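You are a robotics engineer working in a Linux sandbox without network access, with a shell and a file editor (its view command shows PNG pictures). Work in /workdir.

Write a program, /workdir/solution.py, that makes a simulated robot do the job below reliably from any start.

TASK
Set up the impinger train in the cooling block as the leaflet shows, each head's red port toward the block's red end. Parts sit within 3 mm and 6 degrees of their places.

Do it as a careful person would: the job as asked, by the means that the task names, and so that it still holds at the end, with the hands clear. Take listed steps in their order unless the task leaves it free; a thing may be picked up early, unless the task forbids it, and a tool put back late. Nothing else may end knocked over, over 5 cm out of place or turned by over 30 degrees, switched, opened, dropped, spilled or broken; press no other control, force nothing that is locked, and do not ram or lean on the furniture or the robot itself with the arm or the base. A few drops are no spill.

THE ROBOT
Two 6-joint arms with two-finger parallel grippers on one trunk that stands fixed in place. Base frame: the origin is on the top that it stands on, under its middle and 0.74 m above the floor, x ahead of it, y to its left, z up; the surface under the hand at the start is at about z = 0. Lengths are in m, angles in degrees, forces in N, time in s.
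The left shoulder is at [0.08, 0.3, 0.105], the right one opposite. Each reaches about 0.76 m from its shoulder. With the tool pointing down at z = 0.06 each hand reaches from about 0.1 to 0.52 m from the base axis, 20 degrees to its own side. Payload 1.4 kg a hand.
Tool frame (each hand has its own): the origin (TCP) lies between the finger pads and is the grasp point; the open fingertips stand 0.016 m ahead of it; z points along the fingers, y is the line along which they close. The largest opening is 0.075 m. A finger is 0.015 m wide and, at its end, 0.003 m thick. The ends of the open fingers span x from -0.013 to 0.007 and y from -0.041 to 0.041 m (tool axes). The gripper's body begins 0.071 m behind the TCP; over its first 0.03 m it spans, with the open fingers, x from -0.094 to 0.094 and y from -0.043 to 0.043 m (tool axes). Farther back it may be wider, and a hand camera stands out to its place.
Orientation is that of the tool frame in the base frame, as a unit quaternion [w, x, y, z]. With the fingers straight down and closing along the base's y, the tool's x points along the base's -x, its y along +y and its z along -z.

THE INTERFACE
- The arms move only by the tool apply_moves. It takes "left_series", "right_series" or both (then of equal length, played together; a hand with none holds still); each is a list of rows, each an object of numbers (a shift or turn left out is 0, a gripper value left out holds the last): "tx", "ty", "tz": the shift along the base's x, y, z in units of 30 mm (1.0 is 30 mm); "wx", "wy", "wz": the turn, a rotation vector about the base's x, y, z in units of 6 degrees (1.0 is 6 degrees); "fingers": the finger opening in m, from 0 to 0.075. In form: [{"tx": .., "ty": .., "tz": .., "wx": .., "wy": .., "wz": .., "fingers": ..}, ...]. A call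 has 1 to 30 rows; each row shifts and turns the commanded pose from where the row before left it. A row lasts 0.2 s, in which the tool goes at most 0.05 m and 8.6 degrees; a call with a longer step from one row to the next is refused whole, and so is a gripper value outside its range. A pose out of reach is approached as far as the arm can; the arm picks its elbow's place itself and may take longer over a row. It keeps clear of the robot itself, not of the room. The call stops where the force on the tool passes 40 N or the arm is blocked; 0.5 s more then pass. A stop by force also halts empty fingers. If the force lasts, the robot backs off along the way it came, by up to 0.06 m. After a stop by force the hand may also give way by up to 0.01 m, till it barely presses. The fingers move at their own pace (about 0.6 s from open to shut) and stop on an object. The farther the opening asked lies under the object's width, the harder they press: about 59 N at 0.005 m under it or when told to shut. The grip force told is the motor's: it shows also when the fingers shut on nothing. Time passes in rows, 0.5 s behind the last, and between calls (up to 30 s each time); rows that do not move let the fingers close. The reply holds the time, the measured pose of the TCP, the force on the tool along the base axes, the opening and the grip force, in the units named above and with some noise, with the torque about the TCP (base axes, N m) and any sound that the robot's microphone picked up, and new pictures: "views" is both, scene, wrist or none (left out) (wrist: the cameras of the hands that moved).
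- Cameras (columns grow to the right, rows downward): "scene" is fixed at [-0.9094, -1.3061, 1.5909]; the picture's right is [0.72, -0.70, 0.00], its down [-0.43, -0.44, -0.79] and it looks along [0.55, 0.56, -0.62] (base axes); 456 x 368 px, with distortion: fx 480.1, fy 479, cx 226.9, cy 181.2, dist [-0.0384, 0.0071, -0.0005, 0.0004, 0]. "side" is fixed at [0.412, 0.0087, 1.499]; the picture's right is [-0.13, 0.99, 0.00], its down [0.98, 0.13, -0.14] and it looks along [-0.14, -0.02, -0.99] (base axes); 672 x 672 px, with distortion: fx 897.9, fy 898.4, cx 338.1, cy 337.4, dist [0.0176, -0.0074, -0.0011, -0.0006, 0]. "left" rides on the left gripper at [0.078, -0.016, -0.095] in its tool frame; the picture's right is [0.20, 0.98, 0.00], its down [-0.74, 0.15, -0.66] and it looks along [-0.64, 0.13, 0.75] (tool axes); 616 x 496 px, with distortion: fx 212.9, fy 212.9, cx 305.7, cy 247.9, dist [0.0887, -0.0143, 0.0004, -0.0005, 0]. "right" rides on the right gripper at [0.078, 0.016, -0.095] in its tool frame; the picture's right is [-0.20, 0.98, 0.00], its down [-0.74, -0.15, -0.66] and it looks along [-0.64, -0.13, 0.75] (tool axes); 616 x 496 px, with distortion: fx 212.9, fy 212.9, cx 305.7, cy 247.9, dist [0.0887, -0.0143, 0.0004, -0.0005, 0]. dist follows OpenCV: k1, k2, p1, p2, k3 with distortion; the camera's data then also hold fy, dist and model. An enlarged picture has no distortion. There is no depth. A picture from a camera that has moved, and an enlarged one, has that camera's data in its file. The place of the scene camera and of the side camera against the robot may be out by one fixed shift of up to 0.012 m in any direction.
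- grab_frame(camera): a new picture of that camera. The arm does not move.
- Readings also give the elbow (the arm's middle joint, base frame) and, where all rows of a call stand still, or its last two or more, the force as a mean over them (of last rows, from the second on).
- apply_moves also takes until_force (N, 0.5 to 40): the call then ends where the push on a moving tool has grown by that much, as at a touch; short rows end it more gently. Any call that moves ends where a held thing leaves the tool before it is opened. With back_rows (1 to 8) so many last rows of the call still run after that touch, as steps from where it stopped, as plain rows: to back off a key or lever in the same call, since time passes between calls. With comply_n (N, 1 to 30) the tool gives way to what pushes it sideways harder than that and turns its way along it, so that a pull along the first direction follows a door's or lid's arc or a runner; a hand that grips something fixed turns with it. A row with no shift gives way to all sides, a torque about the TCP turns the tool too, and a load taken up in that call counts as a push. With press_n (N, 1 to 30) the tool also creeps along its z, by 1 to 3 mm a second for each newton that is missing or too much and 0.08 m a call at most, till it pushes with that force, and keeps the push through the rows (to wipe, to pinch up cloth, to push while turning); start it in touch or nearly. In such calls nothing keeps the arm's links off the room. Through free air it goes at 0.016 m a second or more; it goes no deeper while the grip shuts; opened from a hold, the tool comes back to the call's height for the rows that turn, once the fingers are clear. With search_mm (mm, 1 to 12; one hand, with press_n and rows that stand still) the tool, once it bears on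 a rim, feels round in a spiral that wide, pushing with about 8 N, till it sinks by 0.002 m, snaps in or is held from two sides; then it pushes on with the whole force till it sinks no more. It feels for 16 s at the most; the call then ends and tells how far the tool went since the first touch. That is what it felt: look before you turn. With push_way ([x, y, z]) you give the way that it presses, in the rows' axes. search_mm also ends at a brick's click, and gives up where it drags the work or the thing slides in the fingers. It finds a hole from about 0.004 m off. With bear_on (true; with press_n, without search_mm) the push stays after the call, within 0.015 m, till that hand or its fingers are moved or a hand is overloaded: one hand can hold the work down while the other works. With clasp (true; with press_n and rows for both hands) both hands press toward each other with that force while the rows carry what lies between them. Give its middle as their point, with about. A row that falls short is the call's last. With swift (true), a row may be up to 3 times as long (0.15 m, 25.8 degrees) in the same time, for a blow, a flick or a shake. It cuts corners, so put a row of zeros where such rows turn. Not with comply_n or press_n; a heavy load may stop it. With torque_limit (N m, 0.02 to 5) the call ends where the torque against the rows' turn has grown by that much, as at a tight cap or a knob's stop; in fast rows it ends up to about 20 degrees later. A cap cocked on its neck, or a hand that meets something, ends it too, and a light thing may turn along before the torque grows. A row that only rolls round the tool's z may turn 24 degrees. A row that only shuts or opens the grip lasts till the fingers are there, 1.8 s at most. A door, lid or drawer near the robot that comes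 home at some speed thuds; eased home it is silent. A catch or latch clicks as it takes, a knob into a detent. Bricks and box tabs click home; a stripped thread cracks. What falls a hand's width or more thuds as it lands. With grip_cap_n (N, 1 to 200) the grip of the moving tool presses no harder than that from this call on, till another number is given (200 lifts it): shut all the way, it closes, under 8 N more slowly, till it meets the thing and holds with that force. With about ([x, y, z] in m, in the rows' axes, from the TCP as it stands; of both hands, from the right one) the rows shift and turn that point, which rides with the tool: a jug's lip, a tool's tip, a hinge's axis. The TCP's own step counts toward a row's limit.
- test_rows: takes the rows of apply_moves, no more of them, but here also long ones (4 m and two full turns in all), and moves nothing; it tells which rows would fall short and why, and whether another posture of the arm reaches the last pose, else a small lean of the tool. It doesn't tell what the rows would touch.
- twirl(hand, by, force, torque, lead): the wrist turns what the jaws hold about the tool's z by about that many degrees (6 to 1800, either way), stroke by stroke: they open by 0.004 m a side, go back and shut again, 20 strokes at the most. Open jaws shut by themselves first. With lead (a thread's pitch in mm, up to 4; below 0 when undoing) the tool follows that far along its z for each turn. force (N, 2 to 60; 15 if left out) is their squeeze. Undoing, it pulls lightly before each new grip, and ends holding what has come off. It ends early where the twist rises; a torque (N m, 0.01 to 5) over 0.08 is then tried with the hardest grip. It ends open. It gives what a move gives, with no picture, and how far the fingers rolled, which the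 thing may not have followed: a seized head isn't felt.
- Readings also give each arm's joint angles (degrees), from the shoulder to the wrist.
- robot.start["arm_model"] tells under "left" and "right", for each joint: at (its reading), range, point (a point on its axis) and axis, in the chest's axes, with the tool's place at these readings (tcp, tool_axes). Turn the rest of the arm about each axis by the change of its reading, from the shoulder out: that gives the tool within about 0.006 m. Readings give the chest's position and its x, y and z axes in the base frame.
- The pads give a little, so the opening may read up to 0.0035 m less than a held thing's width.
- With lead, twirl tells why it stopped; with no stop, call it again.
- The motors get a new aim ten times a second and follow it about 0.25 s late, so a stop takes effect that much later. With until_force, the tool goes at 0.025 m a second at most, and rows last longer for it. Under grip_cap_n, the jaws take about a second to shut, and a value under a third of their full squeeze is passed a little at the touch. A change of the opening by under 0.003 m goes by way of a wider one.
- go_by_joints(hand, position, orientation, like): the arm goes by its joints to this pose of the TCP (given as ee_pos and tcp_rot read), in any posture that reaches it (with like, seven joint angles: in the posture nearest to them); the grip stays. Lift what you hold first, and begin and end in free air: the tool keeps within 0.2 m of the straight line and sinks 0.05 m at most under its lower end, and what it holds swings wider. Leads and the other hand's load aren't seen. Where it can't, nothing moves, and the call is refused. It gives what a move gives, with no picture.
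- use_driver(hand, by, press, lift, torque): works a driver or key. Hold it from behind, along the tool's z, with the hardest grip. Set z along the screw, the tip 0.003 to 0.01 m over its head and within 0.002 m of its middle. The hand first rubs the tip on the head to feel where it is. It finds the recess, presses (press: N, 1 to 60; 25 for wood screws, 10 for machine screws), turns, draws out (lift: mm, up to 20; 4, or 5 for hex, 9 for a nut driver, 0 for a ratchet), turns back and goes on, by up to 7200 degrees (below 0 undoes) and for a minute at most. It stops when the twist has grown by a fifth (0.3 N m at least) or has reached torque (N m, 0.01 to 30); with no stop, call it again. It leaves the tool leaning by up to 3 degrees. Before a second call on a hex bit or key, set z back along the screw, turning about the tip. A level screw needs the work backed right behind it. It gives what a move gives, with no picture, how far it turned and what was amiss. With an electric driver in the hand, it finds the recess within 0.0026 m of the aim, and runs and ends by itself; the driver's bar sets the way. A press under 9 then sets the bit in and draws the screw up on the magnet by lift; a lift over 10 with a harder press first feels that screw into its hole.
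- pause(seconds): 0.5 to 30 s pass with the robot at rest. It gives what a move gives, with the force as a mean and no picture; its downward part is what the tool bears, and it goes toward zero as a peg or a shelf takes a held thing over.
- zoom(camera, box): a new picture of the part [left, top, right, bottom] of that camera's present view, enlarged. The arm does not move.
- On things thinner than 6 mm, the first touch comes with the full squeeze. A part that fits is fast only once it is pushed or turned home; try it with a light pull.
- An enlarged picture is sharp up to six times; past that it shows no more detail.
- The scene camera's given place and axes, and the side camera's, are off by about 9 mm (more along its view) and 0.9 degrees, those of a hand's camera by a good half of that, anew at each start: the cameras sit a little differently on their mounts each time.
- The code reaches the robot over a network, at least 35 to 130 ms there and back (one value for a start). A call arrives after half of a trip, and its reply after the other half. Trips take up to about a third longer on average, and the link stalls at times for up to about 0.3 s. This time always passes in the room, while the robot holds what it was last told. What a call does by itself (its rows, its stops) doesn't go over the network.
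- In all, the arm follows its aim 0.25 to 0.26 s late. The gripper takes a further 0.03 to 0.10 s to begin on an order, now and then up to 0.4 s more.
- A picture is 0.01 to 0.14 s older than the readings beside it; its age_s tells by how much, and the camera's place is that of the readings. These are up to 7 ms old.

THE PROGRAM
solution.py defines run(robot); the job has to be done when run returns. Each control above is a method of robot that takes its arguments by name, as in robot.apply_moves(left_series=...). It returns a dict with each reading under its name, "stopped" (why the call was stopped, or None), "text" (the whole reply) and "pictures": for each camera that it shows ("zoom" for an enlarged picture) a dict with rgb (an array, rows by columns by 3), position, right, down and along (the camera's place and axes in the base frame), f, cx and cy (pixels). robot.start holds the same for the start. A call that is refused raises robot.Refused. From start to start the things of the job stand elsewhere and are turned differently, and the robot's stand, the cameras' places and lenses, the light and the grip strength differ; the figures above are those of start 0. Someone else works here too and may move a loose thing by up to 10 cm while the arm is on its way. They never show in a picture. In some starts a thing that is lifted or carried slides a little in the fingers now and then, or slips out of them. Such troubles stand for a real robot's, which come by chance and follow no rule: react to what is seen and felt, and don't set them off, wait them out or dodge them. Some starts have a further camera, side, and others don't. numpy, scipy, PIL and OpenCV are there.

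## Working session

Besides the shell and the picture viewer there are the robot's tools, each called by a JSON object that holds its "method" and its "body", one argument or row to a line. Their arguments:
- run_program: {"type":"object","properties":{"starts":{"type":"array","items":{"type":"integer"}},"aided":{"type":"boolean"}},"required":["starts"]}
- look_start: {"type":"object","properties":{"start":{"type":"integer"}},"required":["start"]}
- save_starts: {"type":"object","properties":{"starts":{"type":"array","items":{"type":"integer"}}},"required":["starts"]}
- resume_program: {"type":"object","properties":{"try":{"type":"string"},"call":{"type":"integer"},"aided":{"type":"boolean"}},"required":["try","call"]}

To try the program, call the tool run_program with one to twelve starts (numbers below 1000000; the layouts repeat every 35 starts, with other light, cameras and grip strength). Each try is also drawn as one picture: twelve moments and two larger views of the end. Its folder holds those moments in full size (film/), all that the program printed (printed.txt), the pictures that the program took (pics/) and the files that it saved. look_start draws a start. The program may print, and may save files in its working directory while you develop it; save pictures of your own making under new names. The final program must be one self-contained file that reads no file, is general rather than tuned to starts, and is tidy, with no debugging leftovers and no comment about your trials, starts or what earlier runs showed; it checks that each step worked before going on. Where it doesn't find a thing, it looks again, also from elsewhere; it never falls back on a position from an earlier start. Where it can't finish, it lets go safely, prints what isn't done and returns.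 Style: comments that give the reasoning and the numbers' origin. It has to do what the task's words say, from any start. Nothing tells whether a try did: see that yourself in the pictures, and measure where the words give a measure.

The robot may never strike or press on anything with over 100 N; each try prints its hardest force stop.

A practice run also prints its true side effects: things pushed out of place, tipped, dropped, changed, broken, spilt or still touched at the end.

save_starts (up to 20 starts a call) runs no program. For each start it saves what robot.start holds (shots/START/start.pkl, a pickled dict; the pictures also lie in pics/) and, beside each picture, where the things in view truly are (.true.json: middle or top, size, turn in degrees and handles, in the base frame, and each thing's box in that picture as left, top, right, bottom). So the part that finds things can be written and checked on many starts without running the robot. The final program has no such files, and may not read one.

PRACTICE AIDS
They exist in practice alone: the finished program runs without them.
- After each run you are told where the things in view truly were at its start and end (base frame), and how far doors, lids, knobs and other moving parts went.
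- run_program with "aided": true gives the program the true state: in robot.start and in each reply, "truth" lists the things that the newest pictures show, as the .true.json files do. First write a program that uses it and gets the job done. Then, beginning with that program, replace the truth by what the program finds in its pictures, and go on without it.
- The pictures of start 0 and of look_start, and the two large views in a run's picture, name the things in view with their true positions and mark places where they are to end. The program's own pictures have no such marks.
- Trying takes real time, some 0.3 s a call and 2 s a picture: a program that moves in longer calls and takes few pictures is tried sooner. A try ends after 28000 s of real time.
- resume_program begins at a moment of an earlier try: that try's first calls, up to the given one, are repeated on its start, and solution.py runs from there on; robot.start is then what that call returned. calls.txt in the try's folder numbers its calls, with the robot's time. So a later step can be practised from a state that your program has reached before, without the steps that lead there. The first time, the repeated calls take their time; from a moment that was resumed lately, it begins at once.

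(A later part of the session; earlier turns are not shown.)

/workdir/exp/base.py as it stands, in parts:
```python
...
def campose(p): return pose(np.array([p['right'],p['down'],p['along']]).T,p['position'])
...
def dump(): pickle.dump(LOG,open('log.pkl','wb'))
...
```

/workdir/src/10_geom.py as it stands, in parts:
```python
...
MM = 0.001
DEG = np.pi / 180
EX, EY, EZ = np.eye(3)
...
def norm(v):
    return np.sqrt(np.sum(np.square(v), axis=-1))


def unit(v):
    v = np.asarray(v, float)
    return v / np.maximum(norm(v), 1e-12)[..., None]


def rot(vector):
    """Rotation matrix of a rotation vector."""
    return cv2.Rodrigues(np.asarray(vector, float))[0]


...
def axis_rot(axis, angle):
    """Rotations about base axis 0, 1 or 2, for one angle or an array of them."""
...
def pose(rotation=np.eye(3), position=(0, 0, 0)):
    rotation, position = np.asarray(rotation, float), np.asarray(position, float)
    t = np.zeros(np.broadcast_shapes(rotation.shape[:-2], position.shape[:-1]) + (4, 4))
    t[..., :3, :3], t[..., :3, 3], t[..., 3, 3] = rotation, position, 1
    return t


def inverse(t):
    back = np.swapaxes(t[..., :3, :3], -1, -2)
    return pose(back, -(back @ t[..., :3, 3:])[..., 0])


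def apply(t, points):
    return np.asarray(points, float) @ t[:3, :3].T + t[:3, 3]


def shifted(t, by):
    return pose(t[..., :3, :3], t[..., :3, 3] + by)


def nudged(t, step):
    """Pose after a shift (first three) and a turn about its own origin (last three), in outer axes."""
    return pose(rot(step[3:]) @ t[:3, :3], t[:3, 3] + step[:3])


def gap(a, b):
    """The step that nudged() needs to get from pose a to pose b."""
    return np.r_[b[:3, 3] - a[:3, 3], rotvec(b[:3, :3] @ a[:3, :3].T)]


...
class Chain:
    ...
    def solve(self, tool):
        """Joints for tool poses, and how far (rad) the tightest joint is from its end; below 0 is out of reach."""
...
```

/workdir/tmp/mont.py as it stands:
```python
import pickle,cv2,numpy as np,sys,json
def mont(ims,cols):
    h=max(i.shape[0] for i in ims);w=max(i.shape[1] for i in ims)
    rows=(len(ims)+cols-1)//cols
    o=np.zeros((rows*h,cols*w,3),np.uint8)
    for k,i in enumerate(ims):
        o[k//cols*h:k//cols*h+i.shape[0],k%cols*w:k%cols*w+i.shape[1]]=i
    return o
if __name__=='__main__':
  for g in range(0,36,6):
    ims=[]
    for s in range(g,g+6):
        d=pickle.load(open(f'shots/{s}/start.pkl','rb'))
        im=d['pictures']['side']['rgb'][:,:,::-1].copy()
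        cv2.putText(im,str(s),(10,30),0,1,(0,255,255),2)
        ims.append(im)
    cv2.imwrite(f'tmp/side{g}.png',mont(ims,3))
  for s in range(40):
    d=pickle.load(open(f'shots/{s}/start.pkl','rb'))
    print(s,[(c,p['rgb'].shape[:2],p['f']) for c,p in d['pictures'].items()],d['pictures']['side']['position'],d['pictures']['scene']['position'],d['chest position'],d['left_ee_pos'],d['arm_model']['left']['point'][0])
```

{"method": "run_program", "body": {
  "starts": [27,21,15],
  "aided": true
}}

```text
start 27: the program ran to its end; ended at 106 s after 48 calls; force stops 0; side effects: none; picture: runs/007_start27/film.png
truly, at the start (base frame, m): impinger bottle middle [0.42, 0.357, 0.053], turned -173.0 degrees; impinger bottle middle [0.165, 0.114, 0.053], turned 175.0 degrees; impinger bottle middle [0.289, 0.377, 0.053], turned 29.0 degrees; impinger bottle middle [0.315, 0.062, 0.053], turned -132.0 degrees; impinger head middle [0.474, -0.1, 0.018], turned -62.0 degrees; impinger head middle [0.466, 0.049, 0.013], turned 144.0 degrees; impinger head middle [0.159, -0.079, 0.018], turned -100.0 degrees; impinger head middle [0.324, -0.104, 0.018], turned -47.0 degrees; bridge tube middle [0.3, -0.053, 0.024], turned -162.0 degrees; bridge tube middle [0.314, 0.256, 0.006], turned -152.0 degrees; bridge tube middle [0.482, 0.084, 0.006], turned 134.0 degrees; inlet nozzle middle [0.455, 0.125, 0.021], turned -39.0 degrees; outlet nipple middle [0.463, 0.314, 0.021], turned -177.0 degrees; head stand middle [0.335, -0.18, 0.048], turned 0.0 degrees; fittings block middle [0.25, 0.09, 0.01], turned -90.0 degrees; leaflet middle [0.624, 0.13, 0.133], turned -90.0 degrees
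truly, at the end (base frame, m): impinger bottle middle [0.42, 0.357, 0.053], turned -173.0 degrees; impinger bottle middle [0.165, 0.114, 0.053], turned 175.0 degrees; impinger bottle middle [0.289, 0.377, 0.053], turned 29.0 degrees; impinger bottle middle [0.315, 0.062, 0.053], turned -132.0 degrees; impinger head middle [0.474, -0.1, 0.018], turned -62.0 degrees; impinger head middle [0.466, 0.049, 0.013], turned 144.0 degrees; impinger head middle [0.159, -0.079, 0.018], turned -100.0 degrees; impinger head middle [0.324, -0.104, 0.018], turned -47.0 degrees; bridge tube middle [0.3, -0.053, 0.024], turned -162.0 degrees; bridge tube middle [0.314, 0.256, 0.006], turned -152.0 degrees; bridge tube middle [0.482, 0.084, 0.006], turned 134.0 degrees; inlet nozzle middle [0.455, 0.125, 0.021], turned -39.0 degrees; outlet nipple middle [0.463, 0.314, 0.021], turned -177.0 degrees; battery cell middle [0.283, 0.685, 0.016], turned 90.0 degrees; cell block middle [0.265, 0.685, 0.011], turned -90.0 degrees; display board middle [0.367, 0.675, 0.007], turned -90.0 degrees
{'bridge tube': 3, 'outlet nipple': 1, 'impinger bottle': 5, 'impinger head': 1}

start 21: the program ran to its end; ended at 91 s after 45 calls; force stops 0; side effects: none; picture: runs/007_start21/film.png
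truly, at the start (base frame, m): impinger bottle middle [0.441, 0.392, 0.053], turned 14.0 degrees; impinger bottle middle [0.232, 0.228, 0.053], turned 45.0 degrees; impinger bottle middle [0.063, 0.088, 0.053], turned -166.0 degrees; impinger bottle middle [0.453, 0.18, 0.053], turned -48.0 degrees; impinger head middle [0.189, -0.098, 0.018], turned -168.0 degrees; impinger head middle [0.359, -0.181, 0.018], turned 82.0 degrees; impinger head middle [0.503, -0.262, 0.018], turned 95.0 degrees; impinger head middle [0.188, -0.342, 0.018], turned -1.0 degrees; bridge tube middle [0.263, 0.311, 0.024], turned 166.0 degrees; bridge tube middle [0.462, 0.088, 0.024], turned 156.0 degrees; bridge tube middle [0.327, 0.244, 0.024], turned -104.0 degrees; inlet nozzle middle [0.289, -0.197, 0.021], turned 148.0 degrees; outlet nipple middle [0.215, -0.017, 0.008], turned 86.0 degrees; head stand middle [0.346, -0.305, 0.048], turned -4.0 degrees; display board middle [0.367, 0.575, 0.007], turned -90.0 degrees; battery cell middle [0.283, 0.585, 0.016], turned 90.0 degrees
truly, at the end (base frame, m): impinger bottle middle [0.441, 0.392, 0.053], turned 14.0 degrees; impinger bottle middle [0.232, 0.228, 0.053], turned 45.0 degrees; impinger bottle middle [0.063, 0.088, 0.053], turned -166.0 degrees; impinger bottle middle [0.453, 0.18, 0.053], turned -48.0 degrees; impinger head middle [0.189, -0.098, 0.018], turned -168.0 degrees; impinger head middle [0.359, -0.181, 0.018], turned 82.0 degrees; impinger head middle [0.503, -0.262, 0.018], turned 95.0 degrees; impinger head middle [0.188, -0.342, 0.018], turned -1.0 degrees; bridge tube middle [0.263, 0.311, 0.024], turned 166.0 degrees; bridge tube middle [0.462, 0.088, 0.024], turned 156.0 degrees; bridge tube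 middle [0.327, 0.244, 0.024], turned -104.0 degrees; inlet nozzle middle [0.289, -0.197, 0.021], turned 148.0 degrees; outlet nipple middle [0.215, -0.017, 0.008], turned 86.0 degrees; head stand middle [0.346, -0.305, 0.048], turned -4.0 degrees; battery cell middle [0.283, 0.585, 0.016], turned 90.0 degrees; battery cell middle [0.247, 0.585, 0.016], turned -90.0 degrees
{'impinger bottle': 4, 'bridge tube': 1, 'outlet nipple': 1, 'impinger head': 3}

start 15: the program ran to its end; ended at 87 s after 54 calls; force stops 0; side effects: none; picture: runs/007_start15/film.png
truly, at the start (base frame, m): impinger bottle middle [0.348, 0.017, 0.053], turned -109.0 degrees; impinger bottle middle [0.245, 0.17, 0.053], turned 46.0 degrees; impinger bottle middle [0.395, 0.11, 0.053], turned -84.0 degrees; impinger bottle middle [0.184, -0.111, 0.053], turned 112.0 degrees; impinger head middle [0.396, -0.372, 0.024], turned 38.0 degrees; impinger head middle [0.181, -0.294, 0.017], turned 84.0 degrees; impinger head middle [0.185, -0.498, 0.018], turned 99.0 degrees; impinger head middle [0.319, -0.141, 0.018], turned -10.0 degrees; bridge tube middle [0.44, -0.105, 0.024], turned 116.0 degrees; bridge tube middle [0.166, -0.02, 0.024], turned -174.0 degrees; bridge tube middle [0.413, -0.518, 0.024], turned -73.0 degrees; inlet nozzle middle [0.325, -0.033, 0.008], turned -107.0 degrees; outlet nipple middle [0.178, -0.189, 0.021], turned -51.0 degrees; head stand middle [0.335, -0.43, 0.048], turned 0.0 degrees; display board middle [0.367, 0.425, 0.007], turned -90.0 degrees; battery cell middle [0.283, 0.435, 0.016], turned 90.0 degrees
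truly, at the end (base frame, m): impinger bottle middle [0.348, 0.017, 0.053], turned -109.0 degrees; impinger bottle middle [0.245, 0.17, 0.053], turned 46.0 degrees; impinger bottle middle [0.395, 0.11, 0.053], turned -84.0 degrees; impinger bottle middle [0.184, -0.111, 0.053], turned 112.0 degrees; impinger head middle [0.396, -0.372, 0.024], turned 38.0 degrees; impinger head middle [0.181, -0.294, 0.017], turned 84.0 degrees; impinger head middle [0.185, -0.498, 0.018], turned 99.0 degrees; impinger head middle [0.319, -0.141, 0.018], turned -10.0 degrees; bridge tube middle [0.44, -0.105, 0.024], turned 116.0 degrees; bridge tube middle [0.166, -0.02, 0.024], turned -174.0 degrees; bridge tube middle [0.413, -0.518, 0.024], turned -73.0 degrees; inlet nozzle middle [0.325, -0.033, 0.008], turned -107.0 degrees; outlet nipple middle [0.178, -0.189, 0.021], turned -51.0 degrees; head stand middle [0.335, -0.43, 0.048], turned 0.0 degrees; battery cell middle [0.247, 0.435, 0.016], turned -90.0 degrees; battery cell middle [0.283, 0.435, 0.016], turned 90.0 degrees
{'impinger bottle': 10, 'inlet nozzle': 3, 'impinger head': 4, 'bridge tube': 1}
```

```bash
cd /workdir; python3 - <<'E'
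import sys,glob; sys.path.insert(0,'tmp')
from mont import *
A=[]
for s in (27,21,15):
    for i,l in enumerate(pickle.load(open(f'runs/007_start{s}/log.pkl','rb'))):
        if 'thing' in l: l['id']=f'{s}:{i}'; l['res']=l['pic']['f']/np.linalg.norm(l['pic']['position']-l['thing']['centre']); A.append(l)
ims=[]
for n,k in [('impinger head',8),('bridge tube',4),('inlet nozzle',3),('outlet nipple',3),('impinger bottle',2)]:
    for l in sorted([l for l in A if l['tag']==n],key=lambda l:-l['res'])[:k]:
        im=cv2.resize(l['pic']['rgb'][:,:,::-1],None,fx=.65,fy=.65,interpolation=cv2.INTER_AREA); cv2.putText(im,l['id'],(3,15),0,.5,(0,255,255),1); ims.append(im)
cv2.imwrite('tmp/a.png',mont(ims,5))
E
```

```text
(no output)
```

View /workdir/tmp/a.png

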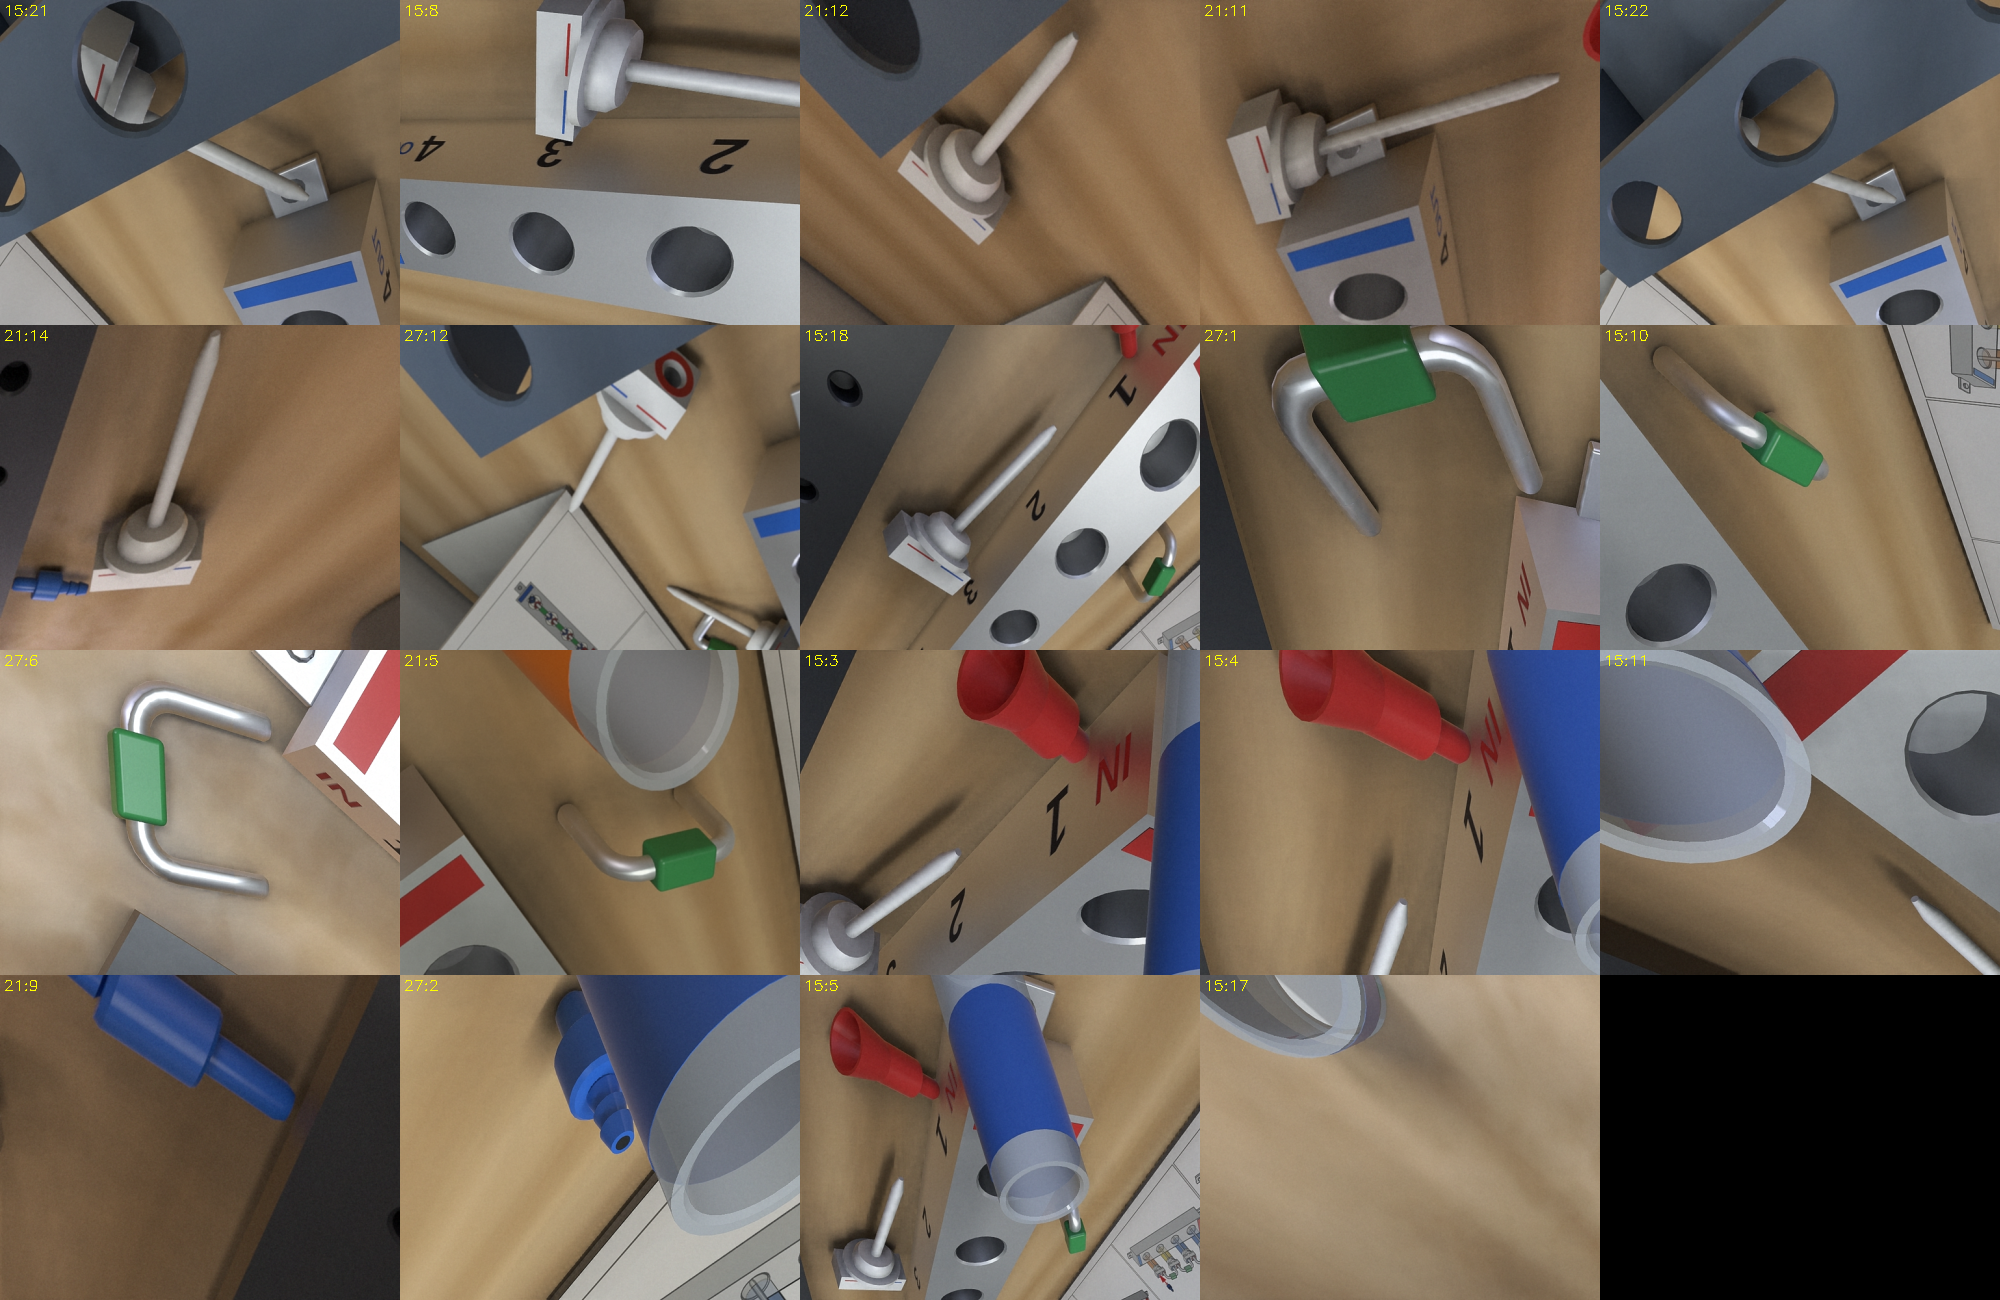

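```bash
cd /workdir; cat > src/20_shape.py <<'E'


# ---------------------------------------------------------------------------
# Shapes: boxes and cones serve for seeing, for hiding and for keeping clear
# ---------------------------------------------------------------------------

ANY, WHITE, DARK, SLATE, RED, BLUE, GREEN, YELLOW, ORANGE, WOOD = range(10)


def frame_along(z):
    """Some rotation whose third axis is z."""
    z = unit(z)
    x = unit(np.cross(EY if abs(z[1]) < 0.9 else EX, z))
    return np.c_[x, np.cross(z, x), z]


class Shape:
    """A rigid thing. It is described in mm and kept in m.

    An edge point is a row: place, tangent, the normals of its two faces, the
    way out of the coloured side, and that side's colour.
    """

    def __init__(self, spacing=1.5):
        self.spacing = spacing * MM
        self.boxes, self.cones, self.edges, self.outlines, self.paint = [], [], [], [], []

    def steps(self, length, least=1):
        count = max(least, int(np.ceil(length / self.spacing - 0.01)))
        return (np.arange(count)[:, None] + 0.5) / count

    def add_edges(self, *columns, colour):
        rows = np.concatenate(np.broadcast_arrays(*columns), axis=1)
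        self.edges.append(np.c_[rows, np.full(len(rows), colour)])

    def line(self, a, b, face_a, face_b, out, colour):
        self.add_edges(a + (b - a) * self.steps(norm(b - a)), unit(b - a), face_a, face_b, out, colour=colour)

    def box(self, middle, size, colour=None, turn=np.eye(3), rounded=0):
        """A box; with a colour, its edges are looked for. Rounded edges show a little farther in."""
        middle, half = np.multiply(middle, MM), np.multiply(size, MM / 2)
        self.boxes.append((pose(turn, middle), half))
        if colour is None:
            return self
        inner = half - 0.3 * rounded * MM
        for k, s, t in itertools.product(range(3), (-1, 1), (-1, 1)):
            i, j = (k + 1) % 3, (k + 2) % 3
            a, b = turn[:, i] * s, turn[:, j] * t
            centre, reach = middle + a * inner[i] + b * inner[j], turn[:, k] * (half[k] - rounded * MM)
            self.line(centre - reach, centre + reach, a, b, a + b, colour)
        return self

    def cone(self, a, b, radius_a, radius_b, colour=None):
        """A cut cone from a to b; with a colour, its two outlines are looked for."""
        a, b = np.multiply(a, MM), np.multiply(b, MM)
        length, radius, widening = norm(b - a), radius_a * MM, (radius_b - radius_a) * MM
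        self.cones.append((pose(frame_along(b - a), a), np.array([length, radius, widening / length])))
        if colour is not None:
            t = self.steps(length)
            self.outlines.append(np.c_[a + (b - a) * t, unit(b - a) + 0 * t, radius + widening * t,
                                       widening / length + 0 * t, colour + 0 * t])
        return self

    def turned(self, low, high, radius_low, radius_high, colour, rims=""):
        """A cone about the z axis, with a sharp rim at its "low" and/or "high" end."""
        self.cone(EZ * low, EZ * high, radius_low, radius_high, colour)
        slope = (radius_high - radius_low) / (high - low)
        if "low" in rims:
            self.ring(EZ * low, radius_low, colour, face=-EZ, slope=slope)
        if "high" in rims:
            self.ring(EZ * high, radius_high, colour, slope=slope)
        return self

    def ring(self, middle, radius, colour, face=EZ, slope=None, inside=True):
        """A circle round the z direction: drawn on a face, round a wall (no face), or a rim between both."""
        t = 2 * np.pi * self.steps(2 * np.pi * radius * MM, 8)
        out, along = np.cos(t) * EX + np.sin(t) * EY, np.cos(t) * EY - np.sin(t) * EX
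        side = 1 if inside else -1
        if face is None:
            faces = out, out, EZ * side
        elif slope is None:
            faces = face, face, out * side
        else:
            wall = unit(out - EZ * slope)
            faces = face, wall, face + wall
        self.add_edges(np.multiply(middle, MM) + out * radius * MM, along, *faces, colour=colour)
        return self

    def stripe(self, middle, half_a, half_b, colour):
        """A painted rectangle that faces the way of half_a x half_b."""
        middle, a, b = np.multiply([middle, half_a, half_b], MM)
        face = unit(np.cross(a, b))
        for out, reach in ((a, b), (-a, b), (b, a), (-b, a)):
            self.line(middle + out - reach, middle + out + reach, face, face, unit(out), colour)
        return self.dabs((middle + np.linspace(-0.7, 0.7, 4)[:, None] * a) / MM, colour, face)

    def dabs(self, places, colour, face=(0, 0, 0)):
        """Places that must show this colour from the side of their face (from any side without one)."""
        self.paint += [np.r_[np.multiply(place, MM), face, colour] for place in places]
        return self

    def done(self):
        self.edges = np.concatenate(self.edges) if self.edges else np.zeros((0, 16))
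        self.outlines = np.concatenate(self.outlines) if self.outlines else np.zeros((0, 9))
        self.paint = np.reshape(self.paint, (-1, 7))
        self.box_frames = inverse(np.reshape([b[0] for b in self.boxes], (-1, 4, 4)))
        self.box_halves = np.reshape([b[1] for b in self.boxes], (-1, 1, 3))
        self.cone_frames = inverse(np.reshape([c[0] for c in self.cones], (-1, 4, 4)))
        self.cone_sizes = np.reshape([c[1] for c in self.cones], (-1, 3)).T[..., None]
        self.corners = self.hull_points()
        self.low, self.high = self.corners.min(0), self.corners.max(0)
        self.middle = (self.low + self.high) / 2
        self.radius = norm(self.corners - self.middle).max()
        return self

    def hull_points(self):
        signs = np.array(list(itertools.product((-1, 1), repeat=3)))
        t = np.arange(12)[:, None] * np.pi / 6
        circle = np.cos(t) * EX + np.sin(t) * EY
        return np.concatenate([apply(frame, signs * half) for frame, half in self.boxes]
                              + [apply(frame, np.r_[circle * r, circle * (r + slope * length) + EZ * length])
                                 for frame, (length, r, slope) in self.cones])

    def contour(self, eye, every=1):
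        """Edge points for an eye (or many eyes) in the shape's frame: place, tangent, way out, colour, facing."""
        eye = eye[..., None, :]
        e, o = self.edges[::every], self.outlines[::every]
        sight = unit(eye - e[:, :3])
        facing = np.maximum(np.sum(sight * e[:, 6:9], -1), np.sum(sight * e[:, 9:12], -1)) > 0.12
        parts = [np.broadcast_arrays(e[:, :3], e[:, 3:6], e[:, 12:15], sight)[:3] + (facing,)]
        centre, axis, radius, slope = o[:, :3], o[:, 3:6], o[:, 6:7], o[:, 7:8]
        height = np.sum((eye - centre) * axis, -1, keepdims=True)
        across = eye - centre - height * axis
        cosine = (radius + slope * height) / np.maximum(norm(across), 1e-9)[..., None]
        across, sine = unit(across), np.sqrt(np.maximum(1 - cosine ** 2, 0))
        sideways = np.cross(axis, across) * sine
        for out in (across * cosine + sideways, across * cosine - sideways):
            parts.append((centre + radius * out, axis + slope * out, out, sine[..., 0] > 0.3))
        place, tangent, out = (np.concatenate([p[k] for p in parts], -2) for k in range(3))
        colour = np.r_[e[:, 15], o[:, 8], o[:, 8]].astype(int)
        return place, tangent, out, colour, np.concatenate([p[3] for p in parts], -1)

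    @staticmethod
    def into(frames, points):
        return points @ np.swapaxes(frames[:, :3, :3], 1, 2) + frames[:, None, :3, 3]

    def hides(self, eye, points, grow):
        """Which sight lines from the points to the eye pass through the shape, grown by so much."""
        hidden = np.zeros(len(points), bool)
        if self.boxes:
            p = self.into(self.box_frames, points)
            d = self.into(self.box_frames, eye[None]) - p + 1e-12
            a, b = (-self.box_halves - grow - p) / d, (self.box_halves + grow - p) / d
            hidden |= (np.maximum(np.minimum(a, b).max(-1), 0) < np.minimum(np.maximum(a, b).min(-1), 1)).any(0)
        if self.cones:
            p = self.into(self.cone_frames, points)
            d = self.into(self.cone_frames, eye[None]) - p + 1e-12
            length, radius, slope = self.cone_sizes
            a, b = (-grow - p[..., 2]) / d[..., 2], (length + grow - p[..., 2]) / d[..., 2]
            first, last = np.maximum(np.minimum(a, b), 0), np.minimum(np.maximum(a, b), 1)
            r, dr = radius + grow + slope * p[..., 2], slope * d[..., 2]
            square = d[..., 0] ** 2 + d[..., 1] ** 2 - dr ** 2 + 1e-18
            linear = p[..., 0] * d[..., 0] + p[..., 1] * d[..., 1] - r * dr
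            constant = p[..., 0] ** 2 + p[..., 1] ** 2 - r ** 2
            t = np.stack([first, last, np.clip(-linear / square, first, last)])
            hidden |= ((((square * t + 2 * linear) * t).min(0) + constant < 0) & (first < last)).any(0)
        return hidden

    def distance(self, points):
        """Distance of points from the surface, below 0 inside."""
        found = []
        if self.boxes:
            over = np.abs(self.into(self.box_frames, points)) - self.box_halves
            found.append(norm(np.maximum(over, 0)) + np.minimum(over.max(-1), 0))
        if self.cones:
            p = self.into(self.cone_frames, points)
            length, radius, slope = self.cone_sizes
            a = np.hypot(p[..., 0], p[..., 1]) - radius - slope * np.clip(p[..., 2], 0, length)
            b = np.abs(p[..., 2] - length / 2) - length / 2
            found.append(np.hypot(np.maximum(a, 0), np.maximum(b, 0)) + np.minimum(np.maximum(a, b), 0))
        return np.concatenate(found).min(0)


class Body:
    """A shape at a place."""

    def __init__(self, kind, shape, place):
        self.kind, self.shape, self.pose = kind, shape, place

    @property
    def middle(self):
        return apply(self.pose, self.shape.middle)

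    @property
    def corners(self):
        return apply(self.pose, self.shape.corners)

    def at(self, place):
        return Body(self.kind, self.shape, place)

    def distance(self, points):
        return self.shape.distance(apply(inverse(self.pose), points))


def hidden(eye, points, bodies, grow):
    """Which points are hidden from the eye by any of the bodies."""
    result = np.zeros(len(points), bool)
    if not len(points):
        return result
    sight = points - eye
    length = norm(sight)
    for body in bodies:
        to_middle = body.middle - eye
        along = np.clip(sight @ to_middle / length, 0, length)
        near = ~result & (norm(to_middle - sight * (along / length)[:, None]) < body.shape.radius + abs(grow))
        if near.any():
            back = inverse(body.pose)
            result[near] = body.shape.hides(apply(back, eye), apply(back, points[near]), grow)
    return result
E
cat > src/40_fit.py <<'E'


# ---------------------------------------------------------------------------
# Pictures, and fitting shapes to their edges
# ---------------------------------------------------------------------------

def ramp(x, zero, one):
    return np.clip((x - zero) / (one - zero), 0, 1)


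def colour_table():
    """How well each colour of a balanced picture (64 levels a channel) suits each named colour."""
    levels = (np.arange(64, dtype=np.float32) + 0.5) / 64
    cube = np.stack(np.meshgrid(levels, levels, levels, indexing="ij"), -1).reshape(-1, 1, 3)
    hue, vivid, bright = cv2.cvtColor(cube, cv2.COLOR_RGB2HSV)[:, 0].T

    def tint(middle, sure, never, pale, full):
        off = np.abs((hue - middle + 180) % 360 - 180)
        return ramp(off, never, sure) * ramp(vivid, pale, full) * ramp(vivid * bright, 0.04, 0.09)

    # The bench is at hue 33 and saturation 0.5, so yellow and orange have to be more vivid than that.
    table = np.ones((10, len(hue)), np.float32)
    table[RED] = tint(358, 10, 19, 0.2, 0.36)
    table[BLUE] = tint(222, 18, 35, 0.24, 0.42)
    table[GREEN] = tint(130, 25, 50, 0.14, 0.3)
    table[YELLOW] = tint(49, 6, 11, 0.5, 0.68)
    table[ORANGE] = tint(21, 6, 11, 0.6, 0.75)
    table[WOOD] = tint(33, 10, 20, 0.18, 0.3) * ramp(vivid, 0.8, 0.68)
    table[WHITE] = ramp(vivid, 0.32, 0.18) * ramp(bright, 0.26, 0.42)
    table[DARK] = ramp(vivid * bright, 0.13, 0.07) * ramp(bright, 0.68, 0.5)
    table[SLATE] = ramp(np.abs(hue - 212), 60, 30) * ramp(vivid, 0.03, 0.09) * ramp(vivid, 0.55, 0.42)
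    return table


COLOUR_TABLE = colour_table()


def colour_index(rgb):
    level = (rgb.astype(np.uint8) >> 2).astype(np.int32)
    return level[..., 0] << 12 | level[..., 1] << 6 | level[..., 2]


class View:
    """A picture without distortion, its camera's pose, and the parts of the robot that may be in its way."""

    def __init__(self, rgb, f, centre, place, screens=()):
        self.levels = [rgb]
        self.f, self.centre, self.pose, self.screens = f, np.array(centre, float), place, list(screens)
        self.size = np.array(rgb.shape[1::-1])

    @property
    def eye(self):
        return self.pose[:3, 3]

    def level(self, k):
        """The picture halved k times."""
        while len(self.levels) <= k:
            self.levels.append(cv2.pyrDown(self.levels[-1]))
        return self.levels[k]

    def project(self, points):
        local = (points - self.eye) @ self.pose[:3, :3]
        return local[..., :2] / np.maximum(local[..., 2:], 1e-6) * self.f + self.centre

    def rays(self, pixels):
        flat = (np.asarray(pixels, float) - self.centre) / self.f
        return unit(np.concatenate([flat, np.ones_like(flat[..., :1])], -1) @ self.pose[:3, :3].T)

    def scale(self, point):
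        """Pixels to the metre at that point."""
        return self.f / max((point - self.eye) @ self.pose[:3, 2], 0.02)

    def holds(self, pixels, border=2):
        return ((pixels > border) & (pixels < self.size - 1 - border)).all(-1)

    def blocked(self, points, bodies=()):
        """Which points the robot (kept in the camera's frame) or the bodies hide."""
        robot = [screen.at(self.pose @ screen.pose) for screen in self.screens]
        return hidden(self.eye, points, robot, 1.5 * MM) | hidden(self.eye, points, bodies, -0.3 * MM)


class Edges:
    """Edges of a picture that may belong to the visible edge points of a body: up to three for each point."""

    def __init__(self, body, view, others, reach):
        self.body, self.view = body, view
        self.scale = view.scale(body.middle)
        reach = max(reach * self.scale, 3.0)
        self.pixel = 2 ** int(np.clip(np.ceil(np.log2(reach / 12)), 0, 3))
        eye = apply(inverse(body.pose), view.eye)
        every = max(1, int(2.5 * self.pixel / (body.shape.spacing * self.scale)))
        place, tangent, out, colour, keep = body.shape.contour(eye, every)
        keep[keep] = ~body.shape.hides(eye, place[keep], -0.3 * MM - body.shape.rounded)
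        self.possible = keep.sum()
        points = apply(body.pose, place)
        keep &= view.holds(view.project(points), 3 * self.pixel)
        keep[keep] = ~view.blocked(points[keep], [other for other in others if other is not body])
        self.points, self.colour, self.count = place[keep], colour[keep], int(keep.sum())
        if not self.count:
            return
        self.pixels = view.project(points[keep])
        along = unit(view.project(apply(body.pose, self.points + 1e-4 * tangent[keep])) - self.pixels)
        outward = view.project(apply(body.pose, self.points + 1e-4 * out[keep])) - self.pixels
        self.normal = along[:, ::-1] * [1, -1]
        self.normal *= np.where(np.sum(self.normal * outward, 1) < 0, -1, 1)[:, None]
        self.search(along, int(np.ceil(reach / self.pixel)) + 3)

    def search(self, along, half):
        image = self.view.level(int(np.log2(self.pixel)))
        line = self.pixels[:, None] / self.pixel + self.normal[:, None] * np.arange(-half, half + 1)[:, None]
        profile = np.mean([cv2.remap(image, (line + along[:, None] * side).astype(np.float32), None,
                                     cv2.INTER_LINEAR, borderMode=cv2.BORDER_REPLICATE)
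                           for side in (-1.2, 0, 1.2)], axis=0, dtype=np.float32)
        change = profile[:, 2:] - profile[:, :-2]
        grey = change.mean(-1)
        # A change of hue counts double: shadows and highlights change the brightness alone.
        slope = np.sqrt(grey ** 2 + 4 * np.mean((change - grey[..., None]) ** 2, -1))
        before, peak, after = slope[:, :-2], slope[:, 1:-1], slope[:, 2:]
        suits = COLOUR_TABLE[self.colour[:, None], colour_index(profile)]
        inner, outer = np.maximum(suits[:, :-4], suits[:, 1:-3]), suits[:, 4:]
        strength = peak ** 2 / (peak ** 2 + 10 ** 2) * (peak >= before) * (peak > after) * (0.08 + 0.92 * inner)
        strength *= np.where(self.colour[:, None] >= RED, 1 - 0.6 * outer, 1)
        exact = np.arange(2 - half, half - 1) + 0.5 * (before - after) / np.minimum(before - 2 * peak + after, -1e-6)
        best = np.argsort(-strength, axis=1)[:, :3]
        self.strength = np.take_along_axis(strength, best, 1)
        self.offset = np.clip(np.take_along_axis(exact, best, 1), -half, half) * self.pixel

    def misses(self):
        """How far (pixels) each candidate lies outside its edge point, at the poses as they are now."""
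        moved = self.view.project(apply(self.body.pose, self.points)) - self.pixels
        return self.offset - np.sum(moved * self.normal, 1)[:, None]

    def pulls(self, blur):
        """Each point's miss and weight, with candidates weighed by their nearness; and the width used."""
        width = max(blur * self.scale, 0.7 * self.pixel)
        misses = self.misses()
        weight = self.strength * np.exp(-0.5 * (misses / width) ** 2)
        total = weight.sum(1) + 1e-9
        return (weight * misses).sum(1) / total, total / (total + 0.15), width

    def agreement(self, blur=0.4 * MM):
        """For each point, from 0 to 1, how clearly the picture has an edge there."""
        width = max(blur * self.scale, 0.9 * self.pixel)
        return (self.strength * np.exp(-0.5 * (self.misses() / width) ** 2)).max(1)

    def slopes(self):
        """The points, and how their pixels move along the normals as they shift."""
        points = apply(self.body.pose, self.points)
        local = (points - self.view.eye) @ self.view.pose[:3, :3]
        inward = -np.sum(self.normal * local[:, :2], 1) / local[:, 2]
        return points, np.c_[self.normal, inward] * (self.view.f / local[:, 2:]) @ self.view.pose[:3, :3].T


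def doubt(shift, turn):
    """Information matrix of a pose that is known to so many mm and degrees (one number or three for each)."""
    return np.diag(1 / np.r_[np.ones(3) * shift * MM, np.ones(3) * turn * DEG] ** 2)


def fit(bodies, views, free, others=(), reach=4 * MM):
    """Move the free bodies and views till the bodies' edges lie on the pictures' edges.

    free maps each of them to the information that ties it to its present pose.
    Returns the last Edges and, for each free one, its covariance.
    """
    slot = {node: slice(6 * k, 6 * k + 6) for k, node in enumerate(free)}
    anchor = {node: node.pose for node in free}
    scene = list(bodies) + [other for other in others if other not in bodies]
    reaches = [reach / 2.2 ** k for k in range(8) if reach / 2.2 ** k > 1.2 * MM] + [0.9 * MM]
    for reach in reaches:
        found = [Edges(body, view, scene, reach) for body in bodies for view in views]
        found = [edges for edges in found if edges.count > 5]
        for blur in reach * np.array([0.5, 0.4, 0.3, 0.22, 0.16]):
            matrix, pull = np.zeros((6 * len(free),) * 2), np.zeros(6 * len(free))
            for node, information in free.items():
                matrix[slot[node], slot[node]] = information
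                pull[slot[node]] = information @ gap(node.pose, anchor[node])
            for edges in found:
                miss, weight, width = edges.pulls(blur)
                points, slope = edges.slopes()
                rows = np.zeros((edges.count, len(pull)))
                for node, sign in ((edges.body, 1), (edges.view, -1)):
                    if node in slot:
                        rows[:, slot[node]] = sign * np.c_[slope, np.cross(points - node.pose[:3, 3], slope)]
                # Neighbouring points err alike, so each counts as if it were twice as unsure as the width.
                weighed = rows.T * (weight / (2 * width) ** 2)
                matrix += weighed @ rows
                pull += weighed @ miss
            step = np.linalg.solve(matrix, pull)
            for node in free:
                node.pose = nudged(node.pose, step[slot[node]])
    spread = np.linalg.inv(matrix)
    return found, {node: spread[slot[node], slot[node]] for node in free}


def support(found, body):
    """The share of the body's visible edge points that have an edge, and how many views' worth are visible."""
    own = [edges for edges in found if edges.body is body]
    if not own:
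        return 0.0, 0.0
    return (float(np.concatenate([edges.agreement() for edges in own]).mean()),
            sum(edges.count / edges.possible for edges in own))
E
sed -i 's/        self.spacing = spacing \* MM/        self.spacing, self.rounded = spacing * MM, 0/; s/        inner = half - 0.3 \* rounded \* MM/        self.rounded = max(self.rounded, 0.3 * rounded * MM)\n        inner = half - 0.3 * rounded * MM/' src/20_shape.py
cat > exp/models.py <<'E'
D=dict(block=dict(L=292,W=52,H=40,pitch=70,r=17.5,sx=137,sw=6,sl=22),
 head=dict(bx=42,by=22,bz=18,fr=18,fz=22,pr0=12.3,pr1=12,pz=31,cr=9,cz=34,sr=3.3,tz=97,tr=1.3,L=107,port=10,ro=8.5,ri=5.3,mx=10,ml=7.5,mw=.8,mz=12),
 bottle=dict(r=16,H=105,ri=13.3,s0=42,s1=90,sr=16.2),
 bridge=dict(span=25,r=4.2,bend=13,zc=39,gx=24,gy=13,gz=16,tz=3,tr=3,gzc=39),
 nozzle=dict(sr=4.2,tz=2,tr=3.2,z1=12,r=8,z2=27,r2=11,H=42.5,ri=10),
 nipple=dict(sr=4.2,tz=2,tr=3.2,z1=12,r=8,z2=27,br=4.5,r2=3,H=42))
def m_block(L,W,H,pitch,r,sx,sw,sl):
    s=Shape(3).box([0,0,H/2],[L,W,H],ANY)
    for k in (-1.5,-.5,.5,1.5): s.ring([k*pitch,0,H],r,ANY)
    return s.stripe([sx,0,H],[0,sl,0],[-sw,0,0],RED).stripe([-sx,0,H],[0,sl,0],[-sw,0,0],BLUE).done()
def m_head(bx,by,bz,fr,fz,pr0,pr1,pz,cr,cz,sr,tz,tr,L,port,ro,ri,mx,ml,mw,mz):
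    s=Shape().box([0,0,-bz/2],[bx,by,bz],WHITE).turned(-fz,-bz,fr,fr,WHITE,'low high').turned(-pz,-fz,pr1,pr0,WHITE).turned(-cz,-pz,cr,pr1,WHITE,'low')
    s.turned(-tz,-cz,sr,sr,WHITE).turned(-L,-tz,tr,sr,WHITE,'low')
    for sg,c in ((1,RED),(-1,BLUE)):
        s.ring([sg*port,0,0],ro,c).ring([sg*port,0,0],ri,c,inside=False)
        for f in (1,-1): s.stripe([sg*mx,f*by/2,-mz],[-f*ml,0,0],[0,0,mw],c)
    return s.done()
def m_bottle(r,H,ri,s0,s1,sr,c=BLUE):
    return Shape(2).turned(0,s0,r,r,ANY,'low').turned(s0,s1,sr,sr,c).turned(s1,H,r,r,ANY,'high').ring(EZ*H,ri,ANY).ring(EZ*s0,sr,c,None,inside=False).ring(EZ*s1,sr,c,None).done()
def m_bridge(span,r,bend,zc,gx,gy,gz,tz,tr,gzc):
    s=Shape(1).box([0,0,gzc],[gx,gy,gz],GREEN,rounded=1.5)
    for g in (1,-1):
        s.cone([g*span,0,0],[g*span,0,tz],tr,r,ANY).ring([g*span,0,0],tr,ANY,-EZ,(r-tr)/tz)
        P=[[g*span,0,tz]]+[[g*(span-bend+bend*np.cos(t)),0,zc-bend+bend*np.sin(t)] for t in np.linspace(0,np.pi/2,5)]
        for a,b in zip(P,P[1:]): s.cone(a,b,r,r,ANY)
    return s.done()
def m_nozzle(sr,tz,tr,z1,r,z2,r2,H,ri):
    return Shape(1).turned(0,tz,tr,sr,RED,'low').turned(tz,z1,sr,sr,RED).turned(z1,z2,r,r,RED,'low').turned(z2,H,r,r2,RED,'high').done()
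def m_nipple(sr,tz,tr,z1,r,z2,br,r2,H):
    return Shape(1).turned(0,tz,tr,sr,BLUE,'low').turned(tz,z1,sr,sr,BLUE).turned(z1,z2,r,r,BLUE,'low high').turned(z2,H-5,br,br,BLUE).turned(H-5,H,br,r2,BLUE,'high').done()
def mk(k,**o): return globals()['m_'+k](**{**D[k],**o})
E
cat > exp/dev.py <<'E'
def mont(ims,cols):
    h=max(i.shape[0] for i in ims);w=max(i.shape[1] for i in ims)
    o=np.zeros(((len(ims)+cols-1)//cols*h,cols*w,3),np.uint8)
    for k,i in enumerate(ims): o[k//cols*h:k//cols*h+i.shape[0],k%cols*w:k%cols*w+i.shape[1]]=i
    return o
def mkview(p): 
    T=campose(p); u,_,vt=np.linalg.svd(T[:3,:3]); T[:3,:3]=u@vt
    return View(p['rgb'],p['f'],[p['cx'],p['cy']],T)
def overlay(view,bodies,size=None,crop=None,others=(),text=None):
    lo,hi=np.zeros(2),view.size*1.
    if crop is not None:
        uv=view.project(np.concatenate([b.corners for b in crop])); uv=np.clip(uv,0,view.size); c=(uv.min(0)+uv.max(0))/2; h=(uv.max(0)-uv.min(0)).max()*.58+4; lo,hi=c-h,c+h
    k=1 if size is None else size/(hi-lo).max()
    im=cv2.warpAffine(view.level(0),np.array([[k,0,-lo[0]*k],[0,k,-lo[1]*k]]),tuple(int(x) for x in (hi-lo)*k),flags=cv2.INTER_CUBIC)[:,:,::-1].copy()
    for b in bodies:
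        e=Edges(b,view,list(bodies)+list(others),.001)
        if e.count:
            for p,a in zip((e.pixels-lo)*k,e.agreement()): cv2.circle(im,tuple(int(x*16) for x in p),12,(0,255,0) if a>.4 else (255,0,255),-1,cv2.LINE_AA,4)
    if text: cv2.putText(im,text,(3,14),0,.45,(0,255,255),1)
    return im
E
cat > mk.sh <<'E'
cat src/10_geom.py src/20_shape.py src/40_fit.py exp/base.py exp/models.py exp/dev.py > tmp/lib.py
E
sh mk.sh; cat > tmp/dims.py <<'E'
from lib import *
def fitdims(kind,items,names,rounds=4,info=doubt(30,30),reach=.002,blur=.0003,**kw):
    """items: list of (body,view); per-item pose marginalised"""
    for it in range(rounds):
        sh=mk(kind,**kw); H=np.eye(len(names))/1.5**2; g=np.zeros(len(names)); sup=[]
        alts=[mk(kind,**{n:D[kind][n]+1e-3},**kw) for n in names]
        for b,v in items:
            b.shape=sh; T0=getattr(b,'T0',b.pose); 
            if hasattr(b,'T0'): b.pose=shifted(b.pose,unit(b.middle-v.eye)*((apply(T0,sh.middle)-b.middle)@unit(b.middle-v.eye)))
            I=getattr(b,'info',info)
            f,_=fit([b],[v],{b:I},reach=reach)
            if not f: continue
            sup.append(support(f,b)[0])
            e=Edges(b,v,[],reach); miss,w,width=e.pulls(blur*(2 if it<rounds/2 else 1)); pts,sl=e.slopes()
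            eye=apply(inverse(b.pose),v.eye); P0=sh.contour(eye)[0]
            from scipy.spatial import cKDTree
            idx=cKDTree(P0).query(e.points)[1]
            def dP(a):
                P=a.contour(eye)[0]
                return (P[idx]-P0[idx])/1e-3 if P.shape==P0.shape else 0*P0[idx]
            Jd=np.array([np.sum(dP(a)@b.pose[:3,:3].T*sl,1) for a in alts]).T
            Jp=np.c_[sl,np.cross(pts-b.pose[:3,3],sl)]; W=w/(2*width)**2
            A_=np.linalg.inv(Jp.T*W@Jp+I); B=Jd.T*W@Jp
            H+=Jd.T*W@Jd-B@A_@B.T; g+=Jd.T*W@miss-B@A_@(Jp.T*W@miss)
        st=np.linalg.solve(H,g)
        for n,s in zip(names,st): D[kind][n]+=s
    print(kind,'support %.2f'%np.mean(sup),' '.join('%s=%.2f(%.2f)'%(n,D[kind][n],s) for n,s in zip(names,np.sqrt(np.diag(np.linalg.inv(H))))))
def coarse(b,v,span=7*DEG):
    """turn the camera so that paint dabs / edges match"""
    best=None; T0=v.pose
    img=v.level(0); idx=colour_index(img); maps={c:cv2.GaussianBlur(COLOUR_TABLE[c][idx],(0,0),3) for c in set(b.shape.paint[:,6].astype(int))}
    P=apply(b.pose,b.shape.paint[:,:3]); C=b.shape.paint[:,6].astype(int); res=[]
    for a in itertools.product(np.arange(-span,span,.5*DEG),np.arange(-span,span,.5*DEG),np.arange(-3,3.1,1.5)*DEG):
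        v.pose=T0@pose(rot(a)); uv=np.clip(v.project(P),0,v.size-1).astype(int)
        res.append((sum(np.sqrt(maps[c][uv[C==c,1],uv[C==c,0]].mean()) for c in maps)-norm(np.array(a)),a))
    v.pose=T0@pose(rot(max(res)[1]))
E
cat > tmp/t1.py <<'E'
from dims import *
items=[];ims=[];meta=[]
for s,yb in ((6,-.09),(27,.09),(35,-.01)):
    for l in pickle.load(open(f'../runs/006_start{s}/log.pkl','rb')):
        if l['tag'] not in('block','fixblock'): continue
        v=mkview(l['pic']); T0=v.pose; b=Body('block',mk('block'),pose(axis_rot(2,np.pi/2),[.38,yb,0]))
        coarse(b,v); f,_=fit([b],[v],{v:doubt(10,3)},reach=.012)
        sp=support(f,b)[0]
        if len(ims)<12: ims.append(overlay(v,[b],500,text='%.2f'%sp))
        items.append((b,v,sp)); meta.append((s,yb,l['cam'],T0,l['read'],l['cmd']))
print(np.round([i[2] for i in items],2))
cv2.imwrite('a.png',mont(ims,4))
pickle.dump((items,meta),open('blk.pkl','wb'))
fitdims('block',[i[:2] for i in items if i[2]>.2],[n for n in D['block'] if n!='pitch'],8,reach=.004,blur=.0006)
E
cd tmp; time timeout 500 python3 t1.py
```

```text
[0.48 0.42 0.32 0.42 0.25 0.23 0.3  0.43 0.47 0.5  0.43 0.36 0.37 0.19 0.31 0.44 0.46 0.42 0.42 0.32 0.26 0.43 0.34 0.2  0.45 0.53 0.1  0.29 0.22 0.44 0.5  0.23 0.12
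 0.2  0.16 0.3  0.38 0.19 0.53 0.39 0.36 0.32 0.44 0.4  0.45 0.54 0.46 0.43 0.38 0.46 0.35 0.38 0.34 0.33 0.51 0.43 0.47 0.53 0.48 0.53 0.51 0.49 0.39 0.4  0.46 0.43
 0.36 0.43 0.37 0.44 0.42 0.39 0.42 0.21 0.35 0.36 0.43 0.39 0.4  0.43 0.29 0.52 0.34 0.47 0.32 0.47 0.43 0.16 0.18 0.3  0.21 0.38 0.43 0.31 0.47 0.28 0.34 0.17 0.35
 0.38 0.44 0.21 0.24 0.38 0.52 0.41 0.35 0.43 0.42 0.39 0.49 0.35 0.35 0.42 0.52 0.42 0.52 0.4  0.38 0.32 0.39 0.54 0.43]
block support 0.66 L=299.82(0.08) W=59.57(0.03) H=40.28(0.04) r=17.55(0.01) sx=139.83(0.03) sw=5.99(0.02) sl=25.74(0.03)
real	0m37.322s
user	0m36.838s
sys	0m0.628s
```

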